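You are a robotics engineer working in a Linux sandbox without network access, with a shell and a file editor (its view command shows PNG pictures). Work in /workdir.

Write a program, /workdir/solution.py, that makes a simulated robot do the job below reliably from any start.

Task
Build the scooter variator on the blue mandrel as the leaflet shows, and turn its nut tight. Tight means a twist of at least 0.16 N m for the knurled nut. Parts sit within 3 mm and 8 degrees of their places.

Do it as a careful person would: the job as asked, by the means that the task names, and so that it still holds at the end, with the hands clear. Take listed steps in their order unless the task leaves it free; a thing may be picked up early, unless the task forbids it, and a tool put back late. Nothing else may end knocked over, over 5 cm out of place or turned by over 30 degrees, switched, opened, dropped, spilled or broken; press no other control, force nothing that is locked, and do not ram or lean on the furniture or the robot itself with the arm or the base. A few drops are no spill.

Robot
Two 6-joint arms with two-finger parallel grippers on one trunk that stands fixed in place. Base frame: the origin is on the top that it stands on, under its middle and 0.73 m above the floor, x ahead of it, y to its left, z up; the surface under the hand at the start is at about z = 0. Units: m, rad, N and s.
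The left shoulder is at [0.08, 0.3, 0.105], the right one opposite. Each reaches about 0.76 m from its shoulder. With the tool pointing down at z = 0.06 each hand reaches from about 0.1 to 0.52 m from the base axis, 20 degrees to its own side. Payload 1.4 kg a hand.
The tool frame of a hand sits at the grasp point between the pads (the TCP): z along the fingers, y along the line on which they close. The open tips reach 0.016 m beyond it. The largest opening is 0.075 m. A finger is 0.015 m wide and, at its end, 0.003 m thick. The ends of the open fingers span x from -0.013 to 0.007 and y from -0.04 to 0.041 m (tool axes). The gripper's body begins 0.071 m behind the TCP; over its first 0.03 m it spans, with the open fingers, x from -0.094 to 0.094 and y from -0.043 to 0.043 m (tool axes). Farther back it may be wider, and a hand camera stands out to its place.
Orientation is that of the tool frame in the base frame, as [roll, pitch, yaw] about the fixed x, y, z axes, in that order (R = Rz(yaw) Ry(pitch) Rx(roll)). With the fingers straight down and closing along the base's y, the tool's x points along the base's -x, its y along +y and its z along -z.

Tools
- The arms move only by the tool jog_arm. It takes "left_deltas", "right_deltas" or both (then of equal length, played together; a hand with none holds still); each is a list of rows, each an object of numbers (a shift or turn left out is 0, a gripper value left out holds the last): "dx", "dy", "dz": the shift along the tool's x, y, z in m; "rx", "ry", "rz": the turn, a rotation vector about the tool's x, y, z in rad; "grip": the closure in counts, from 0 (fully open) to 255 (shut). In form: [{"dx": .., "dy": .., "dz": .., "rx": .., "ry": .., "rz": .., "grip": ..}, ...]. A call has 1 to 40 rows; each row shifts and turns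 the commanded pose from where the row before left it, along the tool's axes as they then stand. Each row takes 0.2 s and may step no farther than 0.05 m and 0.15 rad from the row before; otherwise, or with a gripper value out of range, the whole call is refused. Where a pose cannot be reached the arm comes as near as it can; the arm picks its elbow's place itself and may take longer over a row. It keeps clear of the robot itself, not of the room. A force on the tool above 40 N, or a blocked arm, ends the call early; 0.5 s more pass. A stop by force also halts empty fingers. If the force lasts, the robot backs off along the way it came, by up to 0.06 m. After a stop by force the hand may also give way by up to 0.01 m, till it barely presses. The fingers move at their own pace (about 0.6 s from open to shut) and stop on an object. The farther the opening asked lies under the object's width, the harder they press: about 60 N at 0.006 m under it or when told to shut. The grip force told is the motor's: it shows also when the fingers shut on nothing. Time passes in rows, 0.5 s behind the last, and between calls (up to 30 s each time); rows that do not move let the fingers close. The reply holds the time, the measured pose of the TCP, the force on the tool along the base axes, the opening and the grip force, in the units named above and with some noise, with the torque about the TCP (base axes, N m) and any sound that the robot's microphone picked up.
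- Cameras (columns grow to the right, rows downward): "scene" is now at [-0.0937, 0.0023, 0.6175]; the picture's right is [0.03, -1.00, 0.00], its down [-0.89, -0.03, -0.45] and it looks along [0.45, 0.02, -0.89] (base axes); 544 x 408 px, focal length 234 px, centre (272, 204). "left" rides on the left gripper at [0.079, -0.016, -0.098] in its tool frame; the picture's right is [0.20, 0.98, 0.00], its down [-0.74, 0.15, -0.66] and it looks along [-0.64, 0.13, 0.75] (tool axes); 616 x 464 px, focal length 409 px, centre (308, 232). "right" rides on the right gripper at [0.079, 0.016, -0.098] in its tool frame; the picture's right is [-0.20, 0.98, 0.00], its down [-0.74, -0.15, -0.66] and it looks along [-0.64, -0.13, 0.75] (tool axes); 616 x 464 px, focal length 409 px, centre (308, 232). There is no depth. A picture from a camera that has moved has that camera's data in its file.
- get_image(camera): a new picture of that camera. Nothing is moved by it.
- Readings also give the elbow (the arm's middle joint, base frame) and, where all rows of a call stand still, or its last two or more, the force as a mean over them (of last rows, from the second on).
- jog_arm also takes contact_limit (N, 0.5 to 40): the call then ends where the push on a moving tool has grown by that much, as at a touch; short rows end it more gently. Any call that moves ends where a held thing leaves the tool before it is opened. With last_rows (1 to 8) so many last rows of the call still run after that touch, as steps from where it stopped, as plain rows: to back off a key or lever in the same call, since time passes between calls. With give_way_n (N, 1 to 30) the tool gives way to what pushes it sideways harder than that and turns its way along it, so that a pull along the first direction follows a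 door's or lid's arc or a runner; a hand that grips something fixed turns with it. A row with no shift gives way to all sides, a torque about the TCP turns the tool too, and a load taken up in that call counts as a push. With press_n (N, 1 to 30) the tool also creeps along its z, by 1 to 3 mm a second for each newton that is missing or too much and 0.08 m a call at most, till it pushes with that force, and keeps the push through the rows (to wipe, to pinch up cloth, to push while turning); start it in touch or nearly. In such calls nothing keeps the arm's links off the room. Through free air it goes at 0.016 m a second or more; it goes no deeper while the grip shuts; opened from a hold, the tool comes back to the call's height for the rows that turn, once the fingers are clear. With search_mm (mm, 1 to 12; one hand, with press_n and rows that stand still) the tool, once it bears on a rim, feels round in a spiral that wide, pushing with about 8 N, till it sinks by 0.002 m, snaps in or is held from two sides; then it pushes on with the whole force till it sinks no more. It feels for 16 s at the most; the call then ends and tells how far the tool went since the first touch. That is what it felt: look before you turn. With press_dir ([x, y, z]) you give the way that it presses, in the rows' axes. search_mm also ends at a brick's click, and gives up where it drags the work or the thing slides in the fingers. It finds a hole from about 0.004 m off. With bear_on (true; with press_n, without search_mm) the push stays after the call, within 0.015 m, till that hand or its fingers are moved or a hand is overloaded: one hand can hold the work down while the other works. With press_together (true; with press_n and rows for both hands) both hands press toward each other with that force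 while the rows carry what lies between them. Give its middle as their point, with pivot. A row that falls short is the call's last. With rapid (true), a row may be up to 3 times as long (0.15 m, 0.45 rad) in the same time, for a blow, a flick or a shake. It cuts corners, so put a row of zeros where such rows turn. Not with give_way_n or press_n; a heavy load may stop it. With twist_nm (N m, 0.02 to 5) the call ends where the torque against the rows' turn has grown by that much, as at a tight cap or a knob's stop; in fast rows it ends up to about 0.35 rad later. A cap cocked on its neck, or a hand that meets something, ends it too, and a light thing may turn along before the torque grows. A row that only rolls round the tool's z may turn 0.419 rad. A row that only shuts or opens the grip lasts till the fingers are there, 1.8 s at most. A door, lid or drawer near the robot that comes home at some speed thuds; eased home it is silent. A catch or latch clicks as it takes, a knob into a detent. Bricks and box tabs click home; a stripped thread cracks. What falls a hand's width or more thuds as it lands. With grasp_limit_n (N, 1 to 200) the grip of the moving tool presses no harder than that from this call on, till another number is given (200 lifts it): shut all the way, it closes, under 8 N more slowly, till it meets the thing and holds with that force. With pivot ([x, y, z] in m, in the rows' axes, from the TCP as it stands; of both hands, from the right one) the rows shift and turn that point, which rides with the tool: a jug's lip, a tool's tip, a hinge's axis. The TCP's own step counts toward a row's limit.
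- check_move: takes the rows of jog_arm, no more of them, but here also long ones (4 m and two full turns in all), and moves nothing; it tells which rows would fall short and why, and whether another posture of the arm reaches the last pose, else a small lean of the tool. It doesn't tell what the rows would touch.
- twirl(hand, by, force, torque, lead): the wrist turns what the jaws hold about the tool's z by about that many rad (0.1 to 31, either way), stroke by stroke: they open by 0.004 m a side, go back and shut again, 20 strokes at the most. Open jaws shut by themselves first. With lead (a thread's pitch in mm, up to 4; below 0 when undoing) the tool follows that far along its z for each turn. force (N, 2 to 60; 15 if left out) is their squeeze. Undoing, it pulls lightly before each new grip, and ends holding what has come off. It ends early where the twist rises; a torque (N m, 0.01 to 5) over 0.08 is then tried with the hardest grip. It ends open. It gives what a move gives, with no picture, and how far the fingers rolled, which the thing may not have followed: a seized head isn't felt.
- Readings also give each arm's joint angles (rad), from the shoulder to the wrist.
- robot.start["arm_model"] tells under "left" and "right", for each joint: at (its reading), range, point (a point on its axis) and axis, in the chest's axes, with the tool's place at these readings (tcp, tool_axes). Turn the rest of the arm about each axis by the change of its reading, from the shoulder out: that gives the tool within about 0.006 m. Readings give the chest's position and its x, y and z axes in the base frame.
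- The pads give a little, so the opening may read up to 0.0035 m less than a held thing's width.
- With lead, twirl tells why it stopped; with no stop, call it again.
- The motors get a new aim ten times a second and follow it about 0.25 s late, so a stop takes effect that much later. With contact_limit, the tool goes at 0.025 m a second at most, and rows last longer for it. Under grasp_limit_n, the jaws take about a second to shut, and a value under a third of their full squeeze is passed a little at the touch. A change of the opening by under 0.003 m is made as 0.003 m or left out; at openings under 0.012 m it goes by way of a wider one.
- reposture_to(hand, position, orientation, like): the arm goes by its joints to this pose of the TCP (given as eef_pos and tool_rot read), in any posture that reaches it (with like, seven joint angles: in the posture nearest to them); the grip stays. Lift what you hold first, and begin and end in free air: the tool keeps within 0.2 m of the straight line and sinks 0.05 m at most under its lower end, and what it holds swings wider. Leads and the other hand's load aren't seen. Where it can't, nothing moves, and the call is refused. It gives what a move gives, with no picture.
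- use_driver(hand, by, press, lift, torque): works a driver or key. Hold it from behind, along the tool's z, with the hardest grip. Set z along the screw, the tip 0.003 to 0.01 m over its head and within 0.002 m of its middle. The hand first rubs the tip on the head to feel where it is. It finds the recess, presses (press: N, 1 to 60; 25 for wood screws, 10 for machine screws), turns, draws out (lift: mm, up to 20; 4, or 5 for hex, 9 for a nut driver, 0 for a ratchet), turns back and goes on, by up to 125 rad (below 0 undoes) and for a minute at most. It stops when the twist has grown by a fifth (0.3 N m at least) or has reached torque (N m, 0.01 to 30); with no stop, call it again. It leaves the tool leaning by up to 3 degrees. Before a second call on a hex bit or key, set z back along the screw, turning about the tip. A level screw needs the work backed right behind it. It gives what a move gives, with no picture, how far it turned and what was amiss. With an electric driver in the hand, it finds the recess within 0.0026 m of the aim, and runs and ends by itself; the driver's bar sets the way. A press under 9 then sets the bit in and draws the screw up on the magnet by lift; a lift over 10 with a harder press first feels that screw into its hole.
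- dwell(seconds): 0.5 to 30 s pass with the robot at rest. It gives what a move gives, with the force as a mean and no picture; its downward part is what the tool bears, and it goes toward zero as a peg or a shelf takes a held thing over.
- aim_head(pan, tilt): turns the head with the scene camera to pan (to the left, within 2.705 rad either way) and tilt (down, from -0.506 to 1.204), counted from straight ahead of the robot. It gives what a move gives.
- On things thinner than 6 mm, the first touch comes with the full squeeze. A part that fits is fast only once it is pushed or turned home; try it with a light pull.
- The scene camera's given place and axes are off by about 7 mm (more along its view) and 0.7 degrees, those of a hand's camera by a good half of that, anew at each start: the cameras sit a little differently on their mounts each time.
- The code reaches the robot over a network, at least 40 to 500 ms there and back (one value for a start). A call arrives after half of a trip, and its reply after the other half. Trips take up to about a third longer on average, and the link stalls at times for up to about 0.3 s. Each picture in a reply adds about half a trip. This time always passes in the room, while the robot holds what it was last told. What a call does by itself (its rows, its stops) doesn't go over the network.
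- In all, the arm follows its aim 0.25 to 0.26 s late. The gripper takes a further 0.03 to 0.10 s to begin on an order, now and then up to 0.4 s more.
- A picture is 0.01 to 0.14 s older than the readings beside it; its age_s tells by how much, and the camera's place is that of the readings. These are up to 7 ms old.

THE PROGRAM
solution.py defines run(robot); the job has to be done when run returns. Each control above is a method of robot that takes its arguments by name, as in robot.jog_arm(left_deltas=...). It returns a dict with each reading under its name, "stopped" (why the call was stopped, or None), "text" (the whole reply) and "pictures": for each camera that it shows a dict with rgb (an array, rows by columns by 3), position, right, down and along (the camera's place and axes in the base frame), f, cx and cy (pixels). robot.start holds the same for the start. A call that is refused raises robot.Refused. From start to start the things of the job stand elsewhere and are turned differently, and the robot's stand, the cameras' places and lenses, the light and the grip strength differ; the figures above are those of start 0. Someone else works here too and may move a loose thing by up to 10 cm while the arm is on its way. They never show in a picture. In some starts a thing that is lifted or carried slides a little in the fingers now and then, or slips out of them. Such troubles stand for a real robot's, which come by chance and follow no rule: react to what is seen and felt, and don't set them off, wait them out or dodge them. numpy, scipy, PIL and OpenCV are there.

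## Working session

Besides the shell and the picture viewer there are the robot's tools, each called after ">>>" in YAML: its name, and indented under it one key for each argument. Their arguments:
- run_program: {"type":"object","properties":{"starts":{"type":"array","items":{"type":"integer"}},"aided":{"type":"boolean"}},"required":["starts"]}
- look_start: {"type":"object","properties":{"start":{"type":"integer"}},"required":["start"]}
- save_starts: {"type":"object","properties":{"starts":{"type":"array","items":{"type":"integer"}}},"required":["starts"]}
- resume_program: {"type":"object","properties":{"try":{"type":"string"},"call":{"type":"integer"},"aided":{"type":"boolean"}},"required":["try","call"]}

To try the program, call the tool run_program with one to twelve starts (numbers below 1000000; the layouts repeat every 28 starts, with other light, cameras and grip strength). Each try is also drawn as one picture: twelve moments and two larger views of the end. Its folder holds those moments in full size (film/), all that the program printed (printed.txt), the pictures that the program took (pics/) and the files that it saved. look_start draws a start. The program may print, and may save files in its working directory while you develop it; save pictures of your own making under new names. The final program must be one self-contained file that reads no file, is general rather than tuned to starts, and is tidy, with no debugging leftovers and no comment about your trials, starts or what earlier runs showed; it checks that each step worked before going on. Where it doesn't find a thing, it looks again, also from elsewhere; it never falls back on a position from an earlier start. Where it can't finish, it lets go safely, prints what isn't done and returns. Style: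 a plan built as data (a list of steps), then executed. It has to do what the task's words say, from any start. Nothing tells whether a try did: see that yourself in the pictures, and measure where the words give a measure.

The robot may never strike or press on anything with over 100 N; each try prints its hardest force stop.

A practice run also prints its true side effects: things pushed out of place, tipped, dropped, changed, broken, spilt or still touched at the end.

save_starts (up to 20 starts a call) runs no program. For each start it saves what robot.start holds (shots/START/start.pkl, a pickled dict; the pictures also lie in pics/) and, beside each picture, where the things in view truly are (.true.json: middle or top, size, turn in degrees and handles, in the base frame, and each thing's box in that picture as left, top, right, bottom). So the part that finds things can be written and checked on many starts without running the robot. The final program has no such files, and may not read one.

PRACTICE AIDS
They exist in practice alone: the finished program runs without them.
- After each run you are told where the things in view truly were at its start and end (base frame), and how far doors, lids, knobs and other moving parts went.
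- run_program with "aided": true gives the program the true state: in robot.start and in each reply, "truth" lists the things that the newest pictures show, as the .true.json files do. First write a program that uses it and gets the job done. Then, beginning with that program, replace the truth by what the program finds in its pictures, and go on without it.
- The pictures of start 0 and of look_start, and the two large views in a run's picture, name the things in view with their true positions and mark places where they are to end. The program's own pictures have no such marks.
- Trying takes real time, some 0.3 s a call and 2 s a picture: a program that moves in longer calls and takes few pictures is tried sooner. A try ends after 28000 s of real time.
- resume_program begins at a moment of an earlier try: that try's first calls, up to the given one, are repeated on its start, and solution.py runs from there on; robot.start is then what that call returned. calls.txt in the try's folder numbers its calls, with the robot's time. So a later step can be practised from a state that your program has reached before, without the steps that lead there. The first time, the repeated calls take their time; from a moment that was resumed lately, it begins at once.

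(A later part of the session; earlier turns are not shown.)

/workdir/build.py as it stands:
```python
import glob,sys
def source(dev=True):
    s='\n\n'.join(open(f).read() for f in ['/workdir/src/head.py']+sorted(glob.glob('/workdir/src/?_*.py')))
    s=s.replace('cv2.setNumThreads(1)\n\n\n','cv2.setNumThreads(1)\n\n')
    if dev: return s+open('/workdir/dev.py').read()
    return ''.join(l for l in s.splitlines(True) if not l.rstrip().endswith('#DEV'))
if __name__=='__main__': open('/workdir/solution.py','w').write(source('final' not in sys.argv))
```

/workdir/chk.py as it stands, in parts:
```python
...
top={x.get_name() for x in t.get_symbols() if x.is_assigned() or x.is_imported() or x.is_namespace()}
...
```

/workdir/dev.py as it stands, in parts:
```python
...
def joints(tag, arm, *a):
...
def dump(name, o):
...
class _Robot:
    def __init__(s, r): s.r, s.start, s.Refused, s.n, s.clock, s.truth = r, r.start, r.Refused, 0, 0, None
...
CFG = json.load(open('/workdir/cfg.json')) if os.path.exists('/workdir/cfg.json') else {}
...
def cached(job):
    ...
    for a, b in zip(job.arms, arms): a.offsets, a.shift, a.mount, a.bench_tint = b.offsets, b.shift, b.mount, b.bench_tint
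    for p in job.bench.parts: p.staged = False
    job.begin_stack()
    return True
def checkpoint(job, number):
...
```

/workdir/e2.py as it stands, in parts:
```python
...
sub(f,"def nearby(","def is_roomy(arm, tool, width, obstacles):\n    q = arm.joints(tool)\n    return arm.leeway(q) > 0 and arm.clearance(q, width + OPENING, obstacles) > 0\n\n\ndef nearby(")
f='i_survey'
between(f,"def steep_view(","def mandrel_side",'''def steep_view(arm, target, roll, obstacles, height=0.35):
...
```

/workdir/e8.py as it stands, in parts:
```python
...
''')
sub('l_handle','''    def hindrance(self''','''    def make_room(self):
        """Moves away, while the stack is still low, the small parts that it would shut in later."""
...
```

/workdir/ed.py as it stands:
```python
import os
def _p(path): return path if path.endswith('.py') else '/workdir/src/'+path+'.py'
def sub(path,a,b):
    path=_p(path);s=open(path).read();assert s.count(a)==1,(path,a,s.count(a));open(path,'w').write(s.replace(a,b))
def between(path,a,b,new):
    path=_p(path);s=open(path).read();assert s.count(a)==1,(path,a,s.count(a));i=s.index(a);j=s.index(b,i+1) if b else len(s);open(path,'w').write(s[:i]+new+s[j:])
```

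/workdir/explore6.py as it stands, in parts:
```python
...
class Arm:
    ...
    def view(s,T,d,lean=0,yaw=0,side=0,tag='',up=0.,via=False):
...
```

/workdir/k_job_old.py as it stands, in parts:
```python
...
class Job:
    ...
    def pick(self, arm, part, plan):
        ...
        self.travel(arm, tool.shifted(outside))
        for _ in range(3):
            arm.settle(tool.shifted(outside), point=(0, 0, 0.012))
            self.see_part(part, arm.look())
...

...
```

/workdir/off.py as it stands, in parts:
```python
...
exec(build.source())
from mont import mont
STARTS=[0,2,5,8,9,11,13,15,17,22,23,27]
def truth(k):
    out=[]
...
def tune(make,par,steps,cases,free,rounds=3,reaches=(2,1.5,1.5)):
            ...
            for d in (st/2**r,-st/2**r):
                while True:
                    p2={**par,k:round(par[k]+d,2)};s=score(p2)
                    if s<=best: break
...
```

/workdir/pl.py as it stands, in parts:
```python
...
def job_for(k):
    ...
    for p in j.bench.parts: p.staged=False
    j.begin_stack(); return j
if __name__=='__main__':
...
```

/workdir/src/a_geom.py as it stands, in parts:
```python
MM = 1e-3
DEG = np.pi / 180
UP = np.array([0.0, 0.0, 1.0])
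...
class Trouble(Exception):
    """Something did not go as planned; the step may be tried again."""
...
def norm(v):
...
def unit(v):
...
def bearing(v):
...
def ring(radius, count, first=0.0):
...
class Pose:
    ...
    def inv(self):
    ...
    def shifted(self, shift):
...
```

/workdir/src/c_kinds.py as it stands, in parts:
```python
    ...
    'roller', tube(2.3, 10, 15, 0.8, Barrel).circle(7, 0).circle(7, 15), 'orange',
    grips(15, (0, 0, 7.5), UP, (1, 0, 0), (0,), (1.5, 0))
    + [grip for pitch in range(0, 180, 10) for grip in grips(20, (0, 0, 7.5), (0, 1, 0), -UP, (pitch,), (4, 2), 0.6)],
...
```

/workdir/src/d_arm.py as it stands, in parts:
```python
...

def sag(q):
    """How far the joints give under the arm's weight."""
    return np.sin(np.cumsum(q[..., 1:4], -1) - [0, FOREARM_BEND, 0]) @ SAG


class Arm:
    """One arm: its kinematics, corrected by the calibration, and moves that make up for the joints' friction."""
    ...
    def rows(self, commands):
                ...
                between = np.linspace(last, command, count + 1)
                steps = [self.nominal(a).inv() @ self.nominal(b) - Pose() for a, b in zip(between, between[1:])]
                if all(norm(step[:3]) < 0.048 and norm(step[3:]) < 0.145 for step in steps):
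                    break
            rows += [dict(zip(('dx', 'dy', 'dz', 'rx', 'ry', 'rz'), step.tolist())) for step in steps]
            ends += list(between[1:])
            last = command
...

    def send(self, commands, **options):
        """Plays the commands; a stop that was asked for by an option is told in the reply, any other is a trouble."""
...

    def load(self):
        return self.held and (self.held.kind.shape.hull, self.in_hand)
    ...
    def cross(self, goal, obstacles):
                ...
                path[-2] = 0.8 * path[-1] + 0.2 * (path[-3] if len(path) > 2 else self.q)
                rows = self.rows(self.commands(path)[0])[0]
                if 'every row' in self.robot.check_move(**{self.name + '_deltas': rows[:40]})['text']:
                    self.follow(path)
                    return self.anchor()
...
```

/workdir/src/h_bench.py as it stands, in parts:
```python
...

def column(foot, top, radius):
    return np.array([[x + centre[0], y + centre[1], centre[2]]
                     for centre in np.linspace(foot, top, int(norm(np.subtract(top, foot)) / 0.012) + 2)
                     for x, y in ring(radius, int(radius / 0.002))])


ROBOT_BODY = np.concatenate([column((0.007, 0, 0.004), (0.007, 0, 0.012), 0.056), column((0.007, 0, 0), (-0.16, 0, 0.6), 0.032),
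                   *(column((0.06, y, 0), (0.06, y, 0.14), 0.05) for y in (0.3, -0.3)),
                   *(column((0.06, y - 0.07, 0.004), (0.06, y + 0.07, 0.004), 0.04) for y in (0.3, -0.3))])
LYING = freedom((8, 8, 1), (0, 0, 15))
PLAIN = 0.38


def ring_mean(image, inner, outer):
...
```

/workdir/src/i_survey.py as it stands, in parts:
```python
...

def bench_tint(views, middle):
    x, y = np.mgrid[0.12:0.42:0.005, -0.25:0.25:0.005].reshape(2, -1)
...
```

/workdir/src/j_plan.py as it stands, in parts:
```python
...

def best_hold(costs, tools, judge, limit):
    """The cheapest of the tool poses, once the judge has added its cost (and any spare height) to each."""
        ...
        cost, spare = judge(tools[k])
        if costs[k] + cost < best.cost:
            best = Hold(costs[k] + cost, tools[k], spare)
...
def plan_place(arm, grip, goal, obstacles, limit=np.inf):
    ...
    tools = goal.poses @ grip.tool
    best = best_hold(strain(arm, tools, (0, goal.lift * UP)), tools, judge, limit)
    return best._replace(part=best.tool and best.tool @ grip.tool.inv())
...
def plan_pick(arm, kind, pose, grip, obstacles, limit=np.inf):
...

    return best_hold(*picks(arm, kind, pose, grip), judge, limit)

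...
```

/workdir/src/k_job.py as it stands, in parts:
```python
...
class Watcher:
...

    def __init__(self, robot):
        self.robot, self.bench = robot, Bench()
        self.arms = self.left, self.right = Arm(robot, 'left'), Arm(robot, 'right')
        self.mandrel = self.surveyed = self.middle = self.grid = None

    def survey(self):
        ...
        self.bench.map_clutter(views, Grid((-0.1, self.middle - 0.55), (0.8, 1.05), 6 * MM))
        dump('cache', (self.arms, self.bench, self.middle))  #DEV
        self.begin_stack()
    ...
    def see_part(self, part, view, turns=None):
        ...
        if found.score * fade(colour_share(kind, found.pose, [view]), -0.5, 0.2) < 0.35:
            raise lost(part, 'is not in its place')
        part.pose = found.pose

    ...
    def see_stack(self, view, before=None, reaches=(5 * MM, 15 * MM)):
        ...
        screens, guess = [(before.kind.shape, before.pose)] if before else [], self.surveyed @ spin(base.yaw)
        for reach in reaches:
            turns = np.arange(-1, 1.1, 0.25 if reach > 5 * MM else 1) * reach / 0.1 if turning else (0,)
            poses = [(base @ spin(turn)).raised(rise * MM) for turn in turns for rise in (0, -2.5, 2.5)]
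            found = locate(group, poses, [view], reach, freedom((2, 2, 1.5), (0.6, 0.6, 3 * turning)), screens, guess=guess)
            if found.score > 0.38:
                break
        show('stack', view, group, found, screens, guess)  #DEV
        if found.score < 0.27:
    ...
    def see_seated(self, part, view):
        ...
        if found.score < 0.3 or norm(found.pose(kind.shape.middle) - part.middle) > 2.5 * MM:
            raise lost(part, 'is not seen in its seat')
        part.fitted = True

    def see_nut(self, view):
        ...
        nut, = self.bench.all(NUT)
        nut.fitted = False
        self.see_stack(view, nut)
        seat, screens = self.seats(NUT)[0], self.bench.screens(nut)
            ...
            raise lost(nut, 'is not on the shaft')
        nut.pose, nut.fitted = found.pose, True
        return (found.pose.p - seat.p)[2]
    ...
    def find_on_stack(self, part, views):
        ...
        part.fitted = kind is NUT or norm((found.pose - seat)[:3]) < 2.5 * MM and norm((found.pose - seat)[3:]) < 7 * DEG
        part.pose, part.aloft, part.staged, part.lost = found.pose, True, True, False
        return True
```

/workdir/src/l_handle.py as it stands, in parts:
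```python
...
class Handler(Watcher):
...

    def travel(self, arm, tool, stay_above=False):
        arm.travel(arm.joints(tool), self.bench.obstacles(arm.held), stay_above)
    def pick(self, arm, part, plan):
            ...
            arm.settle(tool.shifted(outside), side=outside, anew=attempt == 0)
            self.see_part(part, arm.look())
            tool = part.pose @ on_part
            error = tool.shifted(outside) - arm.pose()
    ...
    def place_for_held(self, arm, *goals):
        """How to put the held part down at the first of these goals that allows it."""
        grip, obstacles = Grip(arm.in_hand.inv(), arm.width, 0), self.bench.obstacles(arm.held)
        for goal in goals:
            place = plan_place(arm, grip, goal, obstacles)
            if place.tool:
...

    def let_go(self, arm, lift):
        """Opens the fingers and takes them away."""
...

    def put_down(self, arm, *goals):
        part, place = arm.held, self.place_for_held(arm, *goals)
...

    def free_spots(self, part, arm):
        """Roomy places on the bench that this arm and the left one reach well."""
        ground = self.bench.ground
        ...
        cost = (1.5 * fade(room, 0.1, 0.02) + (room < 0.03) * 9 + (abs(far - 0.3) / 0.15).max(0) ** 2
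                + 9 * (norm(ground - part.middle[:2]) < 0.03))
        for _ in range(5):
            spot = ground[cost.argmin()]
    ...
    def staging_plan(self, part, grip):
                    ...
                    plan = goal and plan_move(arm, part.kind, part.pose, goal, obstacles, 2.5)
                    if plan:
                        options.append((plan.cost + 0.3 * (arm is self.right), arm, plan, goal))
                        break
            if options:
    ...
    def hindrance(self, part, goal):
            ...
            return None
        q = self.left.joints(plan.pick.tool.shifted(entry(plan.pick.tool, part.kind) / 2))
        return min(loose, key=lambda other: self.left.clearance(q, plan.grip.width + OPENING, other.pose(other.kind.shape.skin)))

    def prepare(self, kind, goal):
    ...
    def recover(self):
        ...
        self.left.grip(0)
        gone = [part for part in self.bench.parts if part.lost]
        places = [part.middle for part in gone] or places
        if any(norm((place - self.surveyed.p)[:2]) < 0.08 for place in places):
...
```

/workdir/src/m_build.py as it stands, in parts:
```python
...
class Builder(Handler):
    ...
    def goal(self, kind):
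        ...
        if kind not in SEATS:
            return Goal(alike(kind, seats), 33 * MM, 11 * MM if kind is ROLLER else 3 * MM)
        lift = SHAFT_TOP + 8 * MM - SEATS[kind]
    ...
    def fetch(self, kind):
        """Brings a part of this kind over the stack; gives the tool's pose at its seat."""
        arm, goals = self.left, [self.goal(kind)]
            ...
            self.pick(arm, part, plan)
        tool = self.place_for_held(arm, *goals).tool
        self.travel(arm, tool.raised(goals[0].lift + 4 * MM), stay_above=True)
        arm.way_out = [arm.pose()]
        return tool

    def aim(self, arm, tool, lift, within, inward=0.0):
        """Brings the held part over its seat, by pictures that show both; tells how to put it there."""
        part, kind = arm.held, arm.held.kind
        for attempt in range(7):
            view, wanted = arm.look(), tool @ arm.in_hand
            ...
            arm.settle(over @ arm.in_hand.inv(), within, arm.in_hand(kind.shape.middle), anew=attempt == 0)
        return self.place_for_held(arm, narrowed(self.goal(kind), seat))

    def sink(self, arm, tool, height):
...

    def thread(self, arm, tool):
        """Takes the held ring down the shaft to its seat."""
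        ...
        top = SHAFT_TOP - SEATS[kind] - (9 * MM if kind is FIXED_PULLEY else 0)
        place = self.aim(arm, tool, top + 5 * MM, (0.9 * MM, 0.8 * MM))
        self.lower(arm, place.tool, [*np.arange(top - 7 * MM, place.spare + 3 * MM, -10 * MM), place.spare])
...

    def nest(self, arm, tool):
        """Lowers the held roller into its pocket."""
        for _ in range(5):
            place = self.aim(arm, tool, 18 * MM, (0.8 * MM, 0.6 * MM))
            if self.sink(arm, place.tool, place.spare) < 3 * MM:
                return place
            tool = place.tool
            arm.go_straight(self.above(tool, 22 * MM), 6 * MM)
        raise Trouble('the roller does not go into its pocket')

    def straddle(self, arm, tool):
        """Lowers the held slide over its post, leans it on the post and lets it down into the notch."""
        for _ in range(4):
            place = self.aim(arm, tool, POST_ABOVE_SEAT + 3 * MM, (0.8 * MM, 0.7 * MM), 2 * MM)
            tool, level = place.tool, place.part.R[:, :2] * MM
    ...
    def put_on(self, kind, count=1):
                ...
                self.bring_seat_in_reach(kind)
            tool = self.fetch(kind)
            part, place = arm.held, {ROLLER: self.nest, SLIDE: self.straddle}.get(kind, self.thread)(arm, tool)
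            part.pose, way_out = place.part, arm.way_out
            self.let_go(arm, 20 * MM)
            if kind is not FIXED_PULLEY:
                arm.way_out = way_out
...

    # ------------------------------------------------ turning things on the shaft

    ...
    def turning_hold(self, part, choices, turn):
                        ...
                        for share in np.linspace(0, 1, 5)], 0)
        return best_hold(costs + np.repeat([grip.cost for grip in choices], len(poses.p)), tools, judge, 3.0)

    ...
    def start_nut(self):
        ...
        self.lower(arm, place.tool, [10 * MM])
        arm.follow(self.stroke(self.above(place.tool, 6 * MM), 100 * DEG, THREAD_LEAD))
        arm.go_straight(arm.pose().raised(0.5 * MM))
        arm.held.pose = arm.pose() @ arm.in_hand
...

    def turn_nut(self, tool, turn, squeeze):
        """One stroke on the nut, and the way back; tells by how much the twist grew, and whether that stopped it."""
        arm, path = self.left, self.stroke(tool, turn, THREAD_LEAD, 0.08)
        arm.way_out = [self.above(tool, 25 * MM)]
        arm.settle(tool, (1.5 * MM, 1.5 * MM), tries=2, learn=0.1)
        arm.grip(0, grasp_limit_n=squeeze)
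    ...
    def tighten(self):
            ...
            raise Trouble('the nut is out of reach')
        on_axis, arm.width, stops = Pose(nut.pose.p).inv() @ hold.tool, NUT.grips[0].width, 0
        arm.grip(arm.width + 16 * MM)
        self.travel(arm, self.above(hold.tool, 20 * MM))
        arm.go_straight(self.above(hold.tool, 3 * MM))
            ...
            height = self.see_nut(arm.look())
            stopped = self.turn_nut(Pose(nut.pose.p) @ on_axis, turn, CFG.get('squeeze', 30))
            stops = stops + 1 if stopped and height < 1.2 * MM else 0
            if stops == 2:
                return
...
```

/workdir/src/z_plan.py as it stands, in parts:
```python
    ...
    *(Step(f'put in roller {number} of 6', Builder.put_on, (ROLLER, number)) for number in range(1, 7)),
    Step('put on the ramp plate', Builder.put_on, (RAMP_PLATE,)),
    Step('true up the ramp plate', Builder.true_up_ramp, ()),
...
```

```bash
cd /workdir && cp -r src bak/src_1930 && cat > e1.py <<'E'
from ed import *
# 1 self collision
s=open('src/h_bench.py').read()
i=s.index('def column('); j=s.index('LYING = ')
open('src/h_bench.py','w').write(s[:i]+s[j:])
open('src/a_geom.py','a').write('''

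def column(foot, top, radius):
    """Points on rings round the line from the foot to the top."""
    centres = np.linspace(foot, top, int(norm(np.subtract(top, foot)) / 0.012) + 2)
    return np.array([centre + [x, y, 0] for centre in centres for x, y in ring(radius, int(radius / 0.002))])
''')
sub('d_arm','''

def sag(q):''','''ROBOT_BODY = np.concatenate([
    column((0.007, 0, 0.004), (0.007, 0, 0.012), 0.056), column((0.007, 0, 0), (-0.16, 0, 0.6), 0.032),
    *(column((0.06, y, 0), (0.06, y, 0.14), 0.05) for y in (0.3, -0.3)),
    *(column((0.06, y - 0.07, 0.004), (0.06, y + 0.07, 0.004), 0.04) for y in (0.3, -0.3))])


def sag(q):''')
sub('d_arm','''    def load(self):''','''    def is_barred(self, tool):
        """Tells whether the robot keeps the hand from this pose, as too near to its own body."""
        body = tool.inv()(ROBOT_BODY)
        if min(hull.distance(body) for hull in HAND + [FINGER]) > 40 * MM:
            return False
        toward = unit((ROBOT_BODY[norm(body - [0, 0, -0.08]).argmin()] - tool.p) * [1, 1, 0])
        aim = self.nominal(self.joints(tool)).shifted(6 * MM * toward)
        return 'no clear posture' in self.check([row(self.nominal(self.command), aim)])

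    def load(self):''')
sub('d_arm','''                steps = [self.nominal(a).inv() @ self.nominal(b) - Pose() for a, b in zip(between, between[1:])]
                if all(norm(step[:3]) < 0.048 and norm(step[3:]) < 0.145 for step in steps):
                    break
            rows += [dict(zip(('dx', 'dy', 'dz', 'rx', 'ry', 'rz'), step.tolist())) for step in steps]
''','''                steps = [row(self.nominal(a), self.nominal(b)) for a, b in zip(between, between[1:])]
                if (norm(np.reshape([list(step.values()) for step in steps], (-1, 2, 3))) < (0.048, 0.145)).all():
                    break
            rows += steps
''')
sub('d_arm','''class Arm:''','''def row(a, b):
    """The row of jog_arm that leads from one pose to another."""
    return dict(zip(('dx', 'dy', 'dz', 'rx', 'ry', 'rz'), (a.inv() @ b - Pose()).tolist()))


class Arm:''')
sub('d_arm','''    def send(self''','''    def check(self, rows):
        return self.robot.check_move(**{self.name + '_deltas': rows[:40]})['text']

    def send(self''')
sub('d_arm','''                rows = self.rows(self.commands(path)[0])[0]
                if 'every row' in self.robot.check_move(**{self.name + '_deltas': rows[:40]})['text']:
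''','''                if 'every row' in self.check(self.rows(self.commands(path)[0])[0]):
''')
sub('j_plan','def best_hold(costs,','def best_hold(arm, costs,')
sub('j_plan','if costs[k] + cost < best.cost:','if costs[k] + cost < best.cost and not arm.is_barred(tools[k]):')
sub('j_plan','best_hold(strain(','best_hold(arm, strain(')
sub('j_plan','best_hold(*picks','best_hold(arm, *picks')
sub('m_build','best_hold(costs +','best_hold(self.left, costs +')
# 2 studs
sub('i_survey','def bench_tint(','''def beyond_survey(middle):
    """Obstacle points that cover the next workplace; the survey sees it too poorly to map thin things there."""
    return np.mgrid[0.22:0.5:0.02, middle - 0.48:middle - 0.8:-0.02, 0.08:0.21:0.04].reshape(3, -1).T


def bench_tint(''')
sub('k_job',"        dump('cache',","        self.bench.clutter = np.r_[self.bench.clutter, beyond_survey(self.middle)]\n        dump('cache',")
sub('dev.py',"    for p in job.bench.parts: p.staged = False\n","    for p in job.bench.parts: p.staged = False\n    job.bench.clutter = np.r_[job.bench.clutter, beyond_survey(job.middle)]\n")
# 3 hindrance
sub('l_handle','''    def free_spots(self, part, arm):
        """Roomy places on the bench that this arm and the left one reach well."""''','''    def free_spots(self, part, arm):
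        """Roomy places on the bench that this arm and the left one reach well, away from those that must stay free."""''')
sub('l_handle','''                + 9 * (norm(ground - part.middle[:2]) < 0.03))''','''                + 9 * (norm(ground - part.middle[:2]) < 0.03)
                + sum(9 * (norm(ground - place[:2]) < 0.14) for place in self.needed))''')
sub('l_handle','''        q = self.left.joints(plan.pick.tool.shifted(entry(plan.pick.tool, part.kind) / 2))
''','''        q = self.left.joints(plan.pick.tool.shifted(entry(plan.pick.tool, part.kind) / 2))
        self.needed = [plan.pick.tool([-0.03, 0, -0.06])]
''')
sub('l_handle','''                if plan:
                    return part, plan''','''                if plan:
                    self.needed = []
                    return part, plan''')
sub('l_handle','''    def travel(self, arm, tool''','''    def __init__(self, robot):
        super().__init__(robot)
        self.needed = []

    def travel(self, arm, tool''')
# 4 rollers
sub('c_kinds',"grips(15, (0, 0, 7.5), UP, (1, 0, 0), (0,), (1.5, 0))","grips(15, (0, 0, 7.5), UP, (1, 0, 0), (0,), (-1, 0.5, -2.5)) + grips(15, (0, 0, 7.5), UP, (1, 0, 0), (0,), (-4.5,), 0.8)")
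sub('m_build','11 * MM if kind is ROLLER','5 * MM if kind is ROLLER')
sub('m_build','''gives the tool's pose at its seat."""''','''tells how to put it on its seat."""''')
sub('m_build','''        tool = self.place_for_held(arm, *goals).tool
        self.travel(arm, tool.raised(goals[0].lift + 4 * MM), stay_above=True)
        arm.way_out = [arm.pose()]
        return tool
''','''        place = self.place_for_held(arm, *goals, goals[-1]._replace(drop=goals[-1].drop + 4 * MM))
        self.travel(arm, place.tool.raised(goals[0].lift + 4 * MM), stay_above=True)
        arm.way_out = [arm.pose()]
        return place
''')
sub('m_build','def aim(self, arm, tool,','def aim(self, arm, place,')
sub('m_build','        part, kind = arm.held, arm.held.kind\n        for attempt','        part, kind, tool = arm.held, arm.held.kind, place.tool\n        for attempt')
sub('m_build','''        return self.place_for_held(arm, narrowed(self.goal(kind), seat))
''','''        better = plan_place(arm, arm.hold(), narrowed(self.goal(kind), seat), self.bench.obstacles(part))
        return better if better.tool else place._replace(tool=tool, part=seat)
''')
sub('l_handle','grip, obstacles = Grip(arm.in_hand.inv(), arm.width, 0), self.bench.obstacles(arm.held)','obstacles = self.bench.obstacles(arm.held)')
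sub('l_handle','plan_place(arm, grip, goal, obstacles)','plan_place(arm, arm.hold(), goal, obstacles)')
sub('d_arm','''    def load(self):''','''    def hold(self):
        return Grip(self.in_hand.inv(), self.width, 0)

    def load(self):''')
sub('m_build','def thread(self, arm, tool)','def thread(self, arm, place)')
sub('m_build','self.aim(arm, tool, top + 5','self.aim(arm, place, top + 5')
sub('m_build','def nest(self, arm, tool)','def nest(self, arm, place)')
sub('m_build','self.aim(arm, tool, 18 * MM','self.aim(arm, place, 18 * MM')
sub('m_build','''            tool = place.tool
            arm.go_straight(self.above(tool, 22 * MM), 6 * MM)''','''            arm.go_straight(self.above(place.tool, 22 * MM), 6 * MM)''')
sub('m_build','def straddle(self, arm, tool)','def straddle(self, arm, place)')
sub('m_build','self.aim(arm, tool, POST','self.aim(arm, place, POST')
sub('m_build','''            tool = self.fetch(kind)
            part, place = arm.held, {ROLLER: self.nest, SLIDE: self.straddle}.get(kind, self.thread)(arm, tool)
            part.pose,''','''            place = {ROLLER: self.nest, SLIDE: self.straddle}.get(kind, self.thread)(arm, self.fetch(kind))
            part = arm.held
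            part.pose,''')
sub('m_build','''    # ------------------------------------------------ turning things''','''    def inspect(self, kind):
        """Looks at all the parts of this kind from several sides, and puts anew any that is not in its seat."""
        while True:
            self.put_on(kind, KIT[kind])
            views = self.stack_views()
            for part in self.bench.all(kind) if views else ():
                part.fitted = False
                if not self.find_on_stack(part, views):
                    raise lost(part, 'has left its seat')
            if not self.bench.all(kind, False):
                return

    # ------------------------------------------------ turning things''')
sub('m_build','        while True:\n            self.put_on(kind, KIT[kind])','        for _ in range(3):\n            self.put_on(kind, KIT[kind])')
sub('m_build','''            if not self.bench.all(kind, False):
                return
''','''            if not self.bench.all(kind, False):
                return
        raise Trouble(f'a {kind.name} does not stay in its seat')
''')
sub('z_plan',"    Step('put on the ramp plate'","    Step('check the rollers', Builder.inspect, (ROLLER,)),\n    Step('put on the ramp plate'")
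sub('k_job','''        part.pose, part.aloft, part.staged, part.lost = found.pose, True, True, False
''','''        part.pose = seat if part.fitted and kind not in SEATS else found.pose
        part.aloft, part.staged, part.lost = not part.fitted, True, False
''')
sub('l_handle','''            self.see_part(part, arm.look())
            tool = part.pose @ on_part''','''            view = arm.look()
            if part.aloft:
                self.see_stack(view, part)
            self.see_part(part, view)
            tool = part.pose @ on_part''')
sub('l_handle','''        gone = [part for part in self.bench.parts if part.lost]
''','''        gone = [part for part in self.bench.parts if part.lost or part.aloft]
        for part in gone:
            part.lost, part.fitted = True, False
''')
# 5 see_stack
sub('k_job','''            found = locate(group, poses, [view], reach, freedom((2, 2, 1.5), (0.6, 0.6, 3 * turning)), screens, guess=guess)
            if found.score > 0.38:
                break
''','''            fits += [locate(group, poses, [view], reach, free, screens, axes, guess=guess)
                     for axes in (LEVEL, view.camera.R.T[:2])[:1 + (view.camera.R[2, 2] > -0.5)]]
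            found = max(fits, key=lambda one: one.score)
            if found.score > 0.38:
                break
''')
sub('k_job','''        for reach in reaches:
            turns''','''        free, fits = freedom((2, 2, 1.5), (0.6, 0.6, 3 * turning)), []
        for reach in reaches:
            turns''')
# 6 let_go / start_nut
between('l_handle','    def let_go(','    def put_down','''    def let_go(self, arm, lift, back=()):
        """Opens the fingers and takes them away, first through these joint readings; the part is yet to be seen."""
        part = arm.held
        arm.grip(arm.width + (OPENING if back else LET_GO))
        part.lost, arm.held = True, None
        if back:
            arm.follow(back)
        tool = arm.pose().shifted(entry(arm.pose(), part.kind) * (part.kind is FIXED_PULLEY))
        arm.way_out = [tool, *arm.way_out[-1:]]
        if part.kind is FIXED_PULLEY:
            arm.go_straight(tool, 7 * MM)
        arm.go_straight(tool.raised(lift), 10 * MM)
        arm.way_out = []

''')
sub('k_job','''            raise lost(part, 'is not in its place')
        part.pose = found.pose''','''            raise lost(part, 'is not in its place')
        part.pose, part.lost = found.pose, False''')
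sub('k_job','''is not seen in its seat')
        part.fitted = True''','''is not seen in its seat')
        part.fitted, part.lost = True, False''')
sub('k_job','nut.pose, nut.fitted = found.pose, True','nut.pose, nut.fitted, nut.lost = found.pose, True, False')
sub('k_job','        nut.fitted = False\n','        nut.fitted, nut.lost = False, True\n')
sub('m_build','''        arm.follow(self.stroke(self.above(place.tool, 6 * MM), 100 * DEG, THREAD_LEAD))
''','''        path = self.stroke(self.above(place.tool, 6 * MM), 100 * DEG, THREAD_LEAD)
        arm.follow(path)
''')
sub('m_build','''        self.let_go(arm, 20 * MM)
        self.see_nut''','''        self.let_go(arm, 20 * MM, [arm.joints(arm.pose(q).raised(4 * MM)) for q in path[::-2]])
        self.see_nut''')
# 7 turn_nut
sub('m_build','arm.settle(tool, (1.5 * MM, 1.5 * MM), tries=2, learn=0.1)','arm.settle(tool, (1.5 * MM, 1.5 * MM), tries=2, learn=0)')
sub('m_build','''NUT.grips[0].width, 0
''','''NUT.grips[0].width, 0
        squeeze = 30
''')
sub('m_build','''turn, CFG.get('squeeze', 30))
            stops = stops + 1 if stopped and height < 1.2 * MM else 0
''','''turn, squeeze)
            stops = stops + 1 if stopped and height < 1.2 * MM else 0
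            squeeze = min(squeeze + 6 * (height < 0.5 * MM and not stopped), 60)
''')
sub('off.py','from mont import mont\n',"from mont import mont\nArm.is_barred=lambda s,t:min(h.distance(t.inv()(ROBOT_BODY)) for h in HAND+[FINGER])<0.012\n")
sub('pl.py',"j.begin_stack(); return j","j.needed=[]; j.bench.clutter=np.r_[j.bench.clutter,beyond_survey(j.middle)]; j.begin_stack(); return j")
E
python e1.py && python mk.py - '{"views":1,"peek":1}' && python chk.py | tail -20; (timeout 500 python pl.py 0 22 2 5 > o1.txt 2>&1 & timeout 500 python pl.py 9 13 17 27 > o2.txt 2>&1; wait; cat o1.txt o2.txt)
```

```text
unused local y in bench_tint
unused local pulley in seats
unused local free in see_stack
unused local poses in see_stack
unused local target in stack_views
unused local top in find_on_stack
unused local outward in staging_goals
unused local tilts in staging_goals
unused local views in recover
unused local press in lower
unused globals ['_LOG', 'all_round', 'fin_grip', 'glob', 'io']
attr? self CELL 179
attr? self CELL 179
attr? self CELL 253
attr? self CORNERS 976
attr? self CORNERS 976
attr? self CELL 261
attr? self CELL 237
unused defs ['persistent_id', 'persistent_load', 'reducer_override']
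long lines [425, 1320, 1686, 1993, 2007, 2012, 2081, 2400]
0 40 fixed sl(slide)0.7 | shim 0.5 | boss 0.2 | slidi 0.3 | rolle 0.7 | rolle 0.6 | rolle 0.6 | rolle 0.6^2 | rolle 0.7^2 | rolle 0.7 | ramp  0.4 | slide 0.2 | slide 0.6 | slide 0.5 | space 0.3 | nut sr0.3
22 23 fixed x1.4 | shim 0.5^3 | boss 0.2 | slidi 0.3 | rolle 0.7^2 | rolle 0.7^2 | rolle 0.8 | rolle 0.9 | rolle 1.0 | rolle sr1.2^2 | ramp  0.4 | slide 0.5^2 | slide sr0.6 | slide sr0.6^2 | space sr0.7 | nut 0.4
2 33 fixed 0.9 | shim 0.5 | boss 0.2 | slidi 0.2 | rolle 0.7 | rolle 0.5 | rolle 0.6^2 | rolle 0.7^2 | rolle 0.7 | rolle 0.9 | ramp  0.3 | slide 0.6 | slide 0.4 | slide sl0.3 | space 0.5 | nut 0.5
5 31 fixed 0.7 | shim 0.5^3 | boss 0.2 | slidi 0.4 | rolle 0.6^2 | rolle 0.7^2 | rolle 0.7 | rolle 1.3 | rolle 0.9 | rolle 0.9 | ramp  0.2 | slide 0.4 | slide sr0.7^2 | slide sr0.7 | space 1.2 | nut sl0.4
9 47 fixed 0.9 | shim 0.5^3 | boss 0.2 | slidi 0.3 | rolle 0.6 | rolle 0.6 | rolle 0.6^2 | rolle 0.6^2 | rolle sl0.7 | rolle sl0.7 | ramp  0.4 | slide 0.4 | slide 0.4 | slide sr0.4 | space 0.4 | nut sl0.4
13 35 fixed 0.8 | shim 0.5 | boss 0.2 | slidi 0.3 | rolle 0.5 | rolle 0.5 | rolle 0.7^2 | rolle 0.8^2 | rolle 0.9 | rolle sr0.7 | ramp  0.3 | slide 0.3 | slide 0.6^2 | slide sr0.5^2 | space 0.6 | nut 0.3
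17 38 fixed sl(slide)0.9 | shim 0.5 | boss 0.2 | slidi 0.3 | rolle 0.5 | rolle 0.6 | rolle 0.6^2 | rolle 0.7^2 | rolle sr0.7 | rolle sr0.7 | ramp  0.2 | slide 0.2 | slide 1.2^2 | slide sr0.5 | space 0.4 | nut 0.5
27 45 fixed 1.0 | shim 0.5^3 | boss 0.2 | slidi 0.5 | rolle 0.6^2 | rolle 0.6^2 | rolle tsr0.6^2 | rolle tsr0.6^2 | rolle tsr0.6^2 | rolle tsr0.6^2 | ramp  0.6 | slide 0.7^2 | slide sr0.4^2 | slide sr0.8 | space 0.6 | nut sr0.5
```

```bash
cd /workdir && cat > t2.py <<'E'
from pl import *
for k in map(int,sys.argv[1:]):
    j=job_for(k); p,=j.bench.all(FIXED_PULLEY); base=p.pose; out=[]
    loose=[o for o in j.bench.parts if o.kind in KIT and not o.fitted]
    for yaw in range(0,24,3):
        p.pose=base@spin(yaw*DEG)
        pl=plan_move(j.left,FIXED_PULLEY,p.pose,j.goal(FIXED_PULLEY),j.bench.obstacles(*loose))
        out.append(f'{pl.cost:.1f}/{FIXED_PULLEY.grips.index(pl.grip)}' if pl else '---')
    d=p.pose.p-j.left.base; m=j.surveyed.p-j.left.base
    print(k,'r',round(norm(d[:2]),2),'az',round(bearing(d)/DEG),'mandrel r',round(norm(m[:2]),2),'az',round(bearing(m)/DEG),out,flush=True)
E
timeout 500 python t2.py 0 2 5 9 13 17 22 27; cat > t1.py <<'E'
exec(open('off.py').read())
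for k in range(28):
    T=truth(k); g=lambda n:[np.array(t['centre'])[:2]-[.06,.3] for t in T if n in t['name'] and 'rest' not in t['name']]
    f,m=g('fixed'),g('mandrel')
    if f and m: print(k,round(norm(f[0]),2),round(bearing(f[0])/DEG),'|',round(norm(m[0]),2),round(bearing(m[0])/DEG),'|',round(norm(f[0]-m[0]),2),end=' ;; ' if k%3<2 else '\n')
E
timeout 100 python t1.py
```

```text
0 r 0.39 az -28 mandrel r 0.33 az -50 ['0.7/0', '0.8/0', '0.7/0', '0.7/0', '0.7/0', '0.7/0', '0.7/0', '0.7/0']
2 r 0.41 az 29 mandrel r 0.27 az 9 ['0.9/0', '0.8/0', '0.8/0', '0.8/0', '0.8/0', '0.8/0', '0.9/0', '1.0/0']
5 r 0.39 az -5 mandrel r 0.34 az -38 ['0.7/0', '0.7/0', '0.7/0', '0.7/0', '0.9/0', '0.9/0', '0.8/0', '0.8/0']
9 r 0.31 az 3 mandrel r 0.33 az -30 ['0.8/0', '0.8/0', '0.8/0', '0.8/0', '0.8/0', '0.8/0', '0.8/0', '0.8/0']
13 r 0.3 az 3 mandrel r 0.33 az -31 ['0.8/0', '0.8/0', '0.8/0', '0.8/0', '0.8/0', '0.8/0', '0.8/0', '0.8/0']
17 r 0.37 az -2 mandrel r 0.34 az -30 ['0.8/0', '0.8/3', '0.8/0', '0.8/0', '0.8/0', '0.8/0', '0.8/0', '0.8/0']
22 r 0.39 az -14 mandrel r 0.4 az -44 ['1.1/0', '1.0/0', '0.9/0', '0.9/0', '0.9/0', '1.0/0', '0.9/0', '1.0/0']
27 r 0.36 az -12 mandrel r 0.44 az -43 ['0.9/0', '0.9/0', '0.9/0', '0.9/0', '0.9/0', '0.9/0', '1.0/0', '0.9/0']
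0 0.39 -28 | 0.33 -50 | 0.15 ;; 1 0.39 -10 | 0.36 -42 | 0.2 ;; 2 0.41 29 | 0.27 10 | 0.18
3 0.38 -12 | 0.37 -43 | 0.2 ;; 4 0.38 -11 | 0.4 -44 | 0.22 ;; 5 0.4 -6 | 0.34 -38 | 0.21
6 0.38 -20 | 0.38 -48 | 0.18 ;; 7 0.39 -12 | 0.38 -42 | 0.2 ;; 8 0.33 -10 | 0.3 -44 | 0.18
9 0.31 3 | 0.33 -30 | 0.18 ;; 10 0.32 11 | 0.29 -38 | 0.25 ;; 11 0.49 45 | 0.3 29 | 0.22
12 0.37 3 | 0.29 -35 | 0.23 ;; 13 0.3 3 | 0.33 -31 | 0.18 ;; 14 0.36 5 | 0.31 -38 | 0.25
15 0.36 -2 | 0.35 -27 | 0.16 ;; 16 0.4 -11 | 0.37 -42 | 0.21 ;; 17 0.37 -2 | 0.34 -30 | 0.18
18 0.33 -3 | 0.33 -33 | 0.17 ;; 19 0.32 0 | 0.32 -28 | 0.15 ;; 20 0.35 2 | 0.33 -30 | 0.19
21 0.39 -13 | 0.41 -40 | 0.19 ;; 22 0.39 -14 | 0.4 -44 | 0.2 ;; 23 0.38 -16 | 0.37 -44 | 0.18
24 0.38 2 | 0.31 -29 | 0.2 ;; 25 0.41 -14 | 0.38 -42 | 0.19 ;; 26 0.4 -13 | 0.37 -44 | 0.21
27 0.37 -12 | 0.44 -44 | 0.23 ;; 
```

```bash
cd /workdir && df -h . | tail -1; du -sh runs; cat mk.py; python mk.py - '{"views":1,"peek":1,"attempts":4}'
```

```text
/dev/vda        252G  6.6G   75G   9% /
5.0G	runs
"python mk.py EXTRA.py '{cfg}': dev build with an extra script appended"
import build,sys
s=build.source()
if sys.argv[1]!='-': s+=open(sys.argv[1]).read()
open('solution.py','w').write(s);open('cfg.json','w').write(sys.argv[2])
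```

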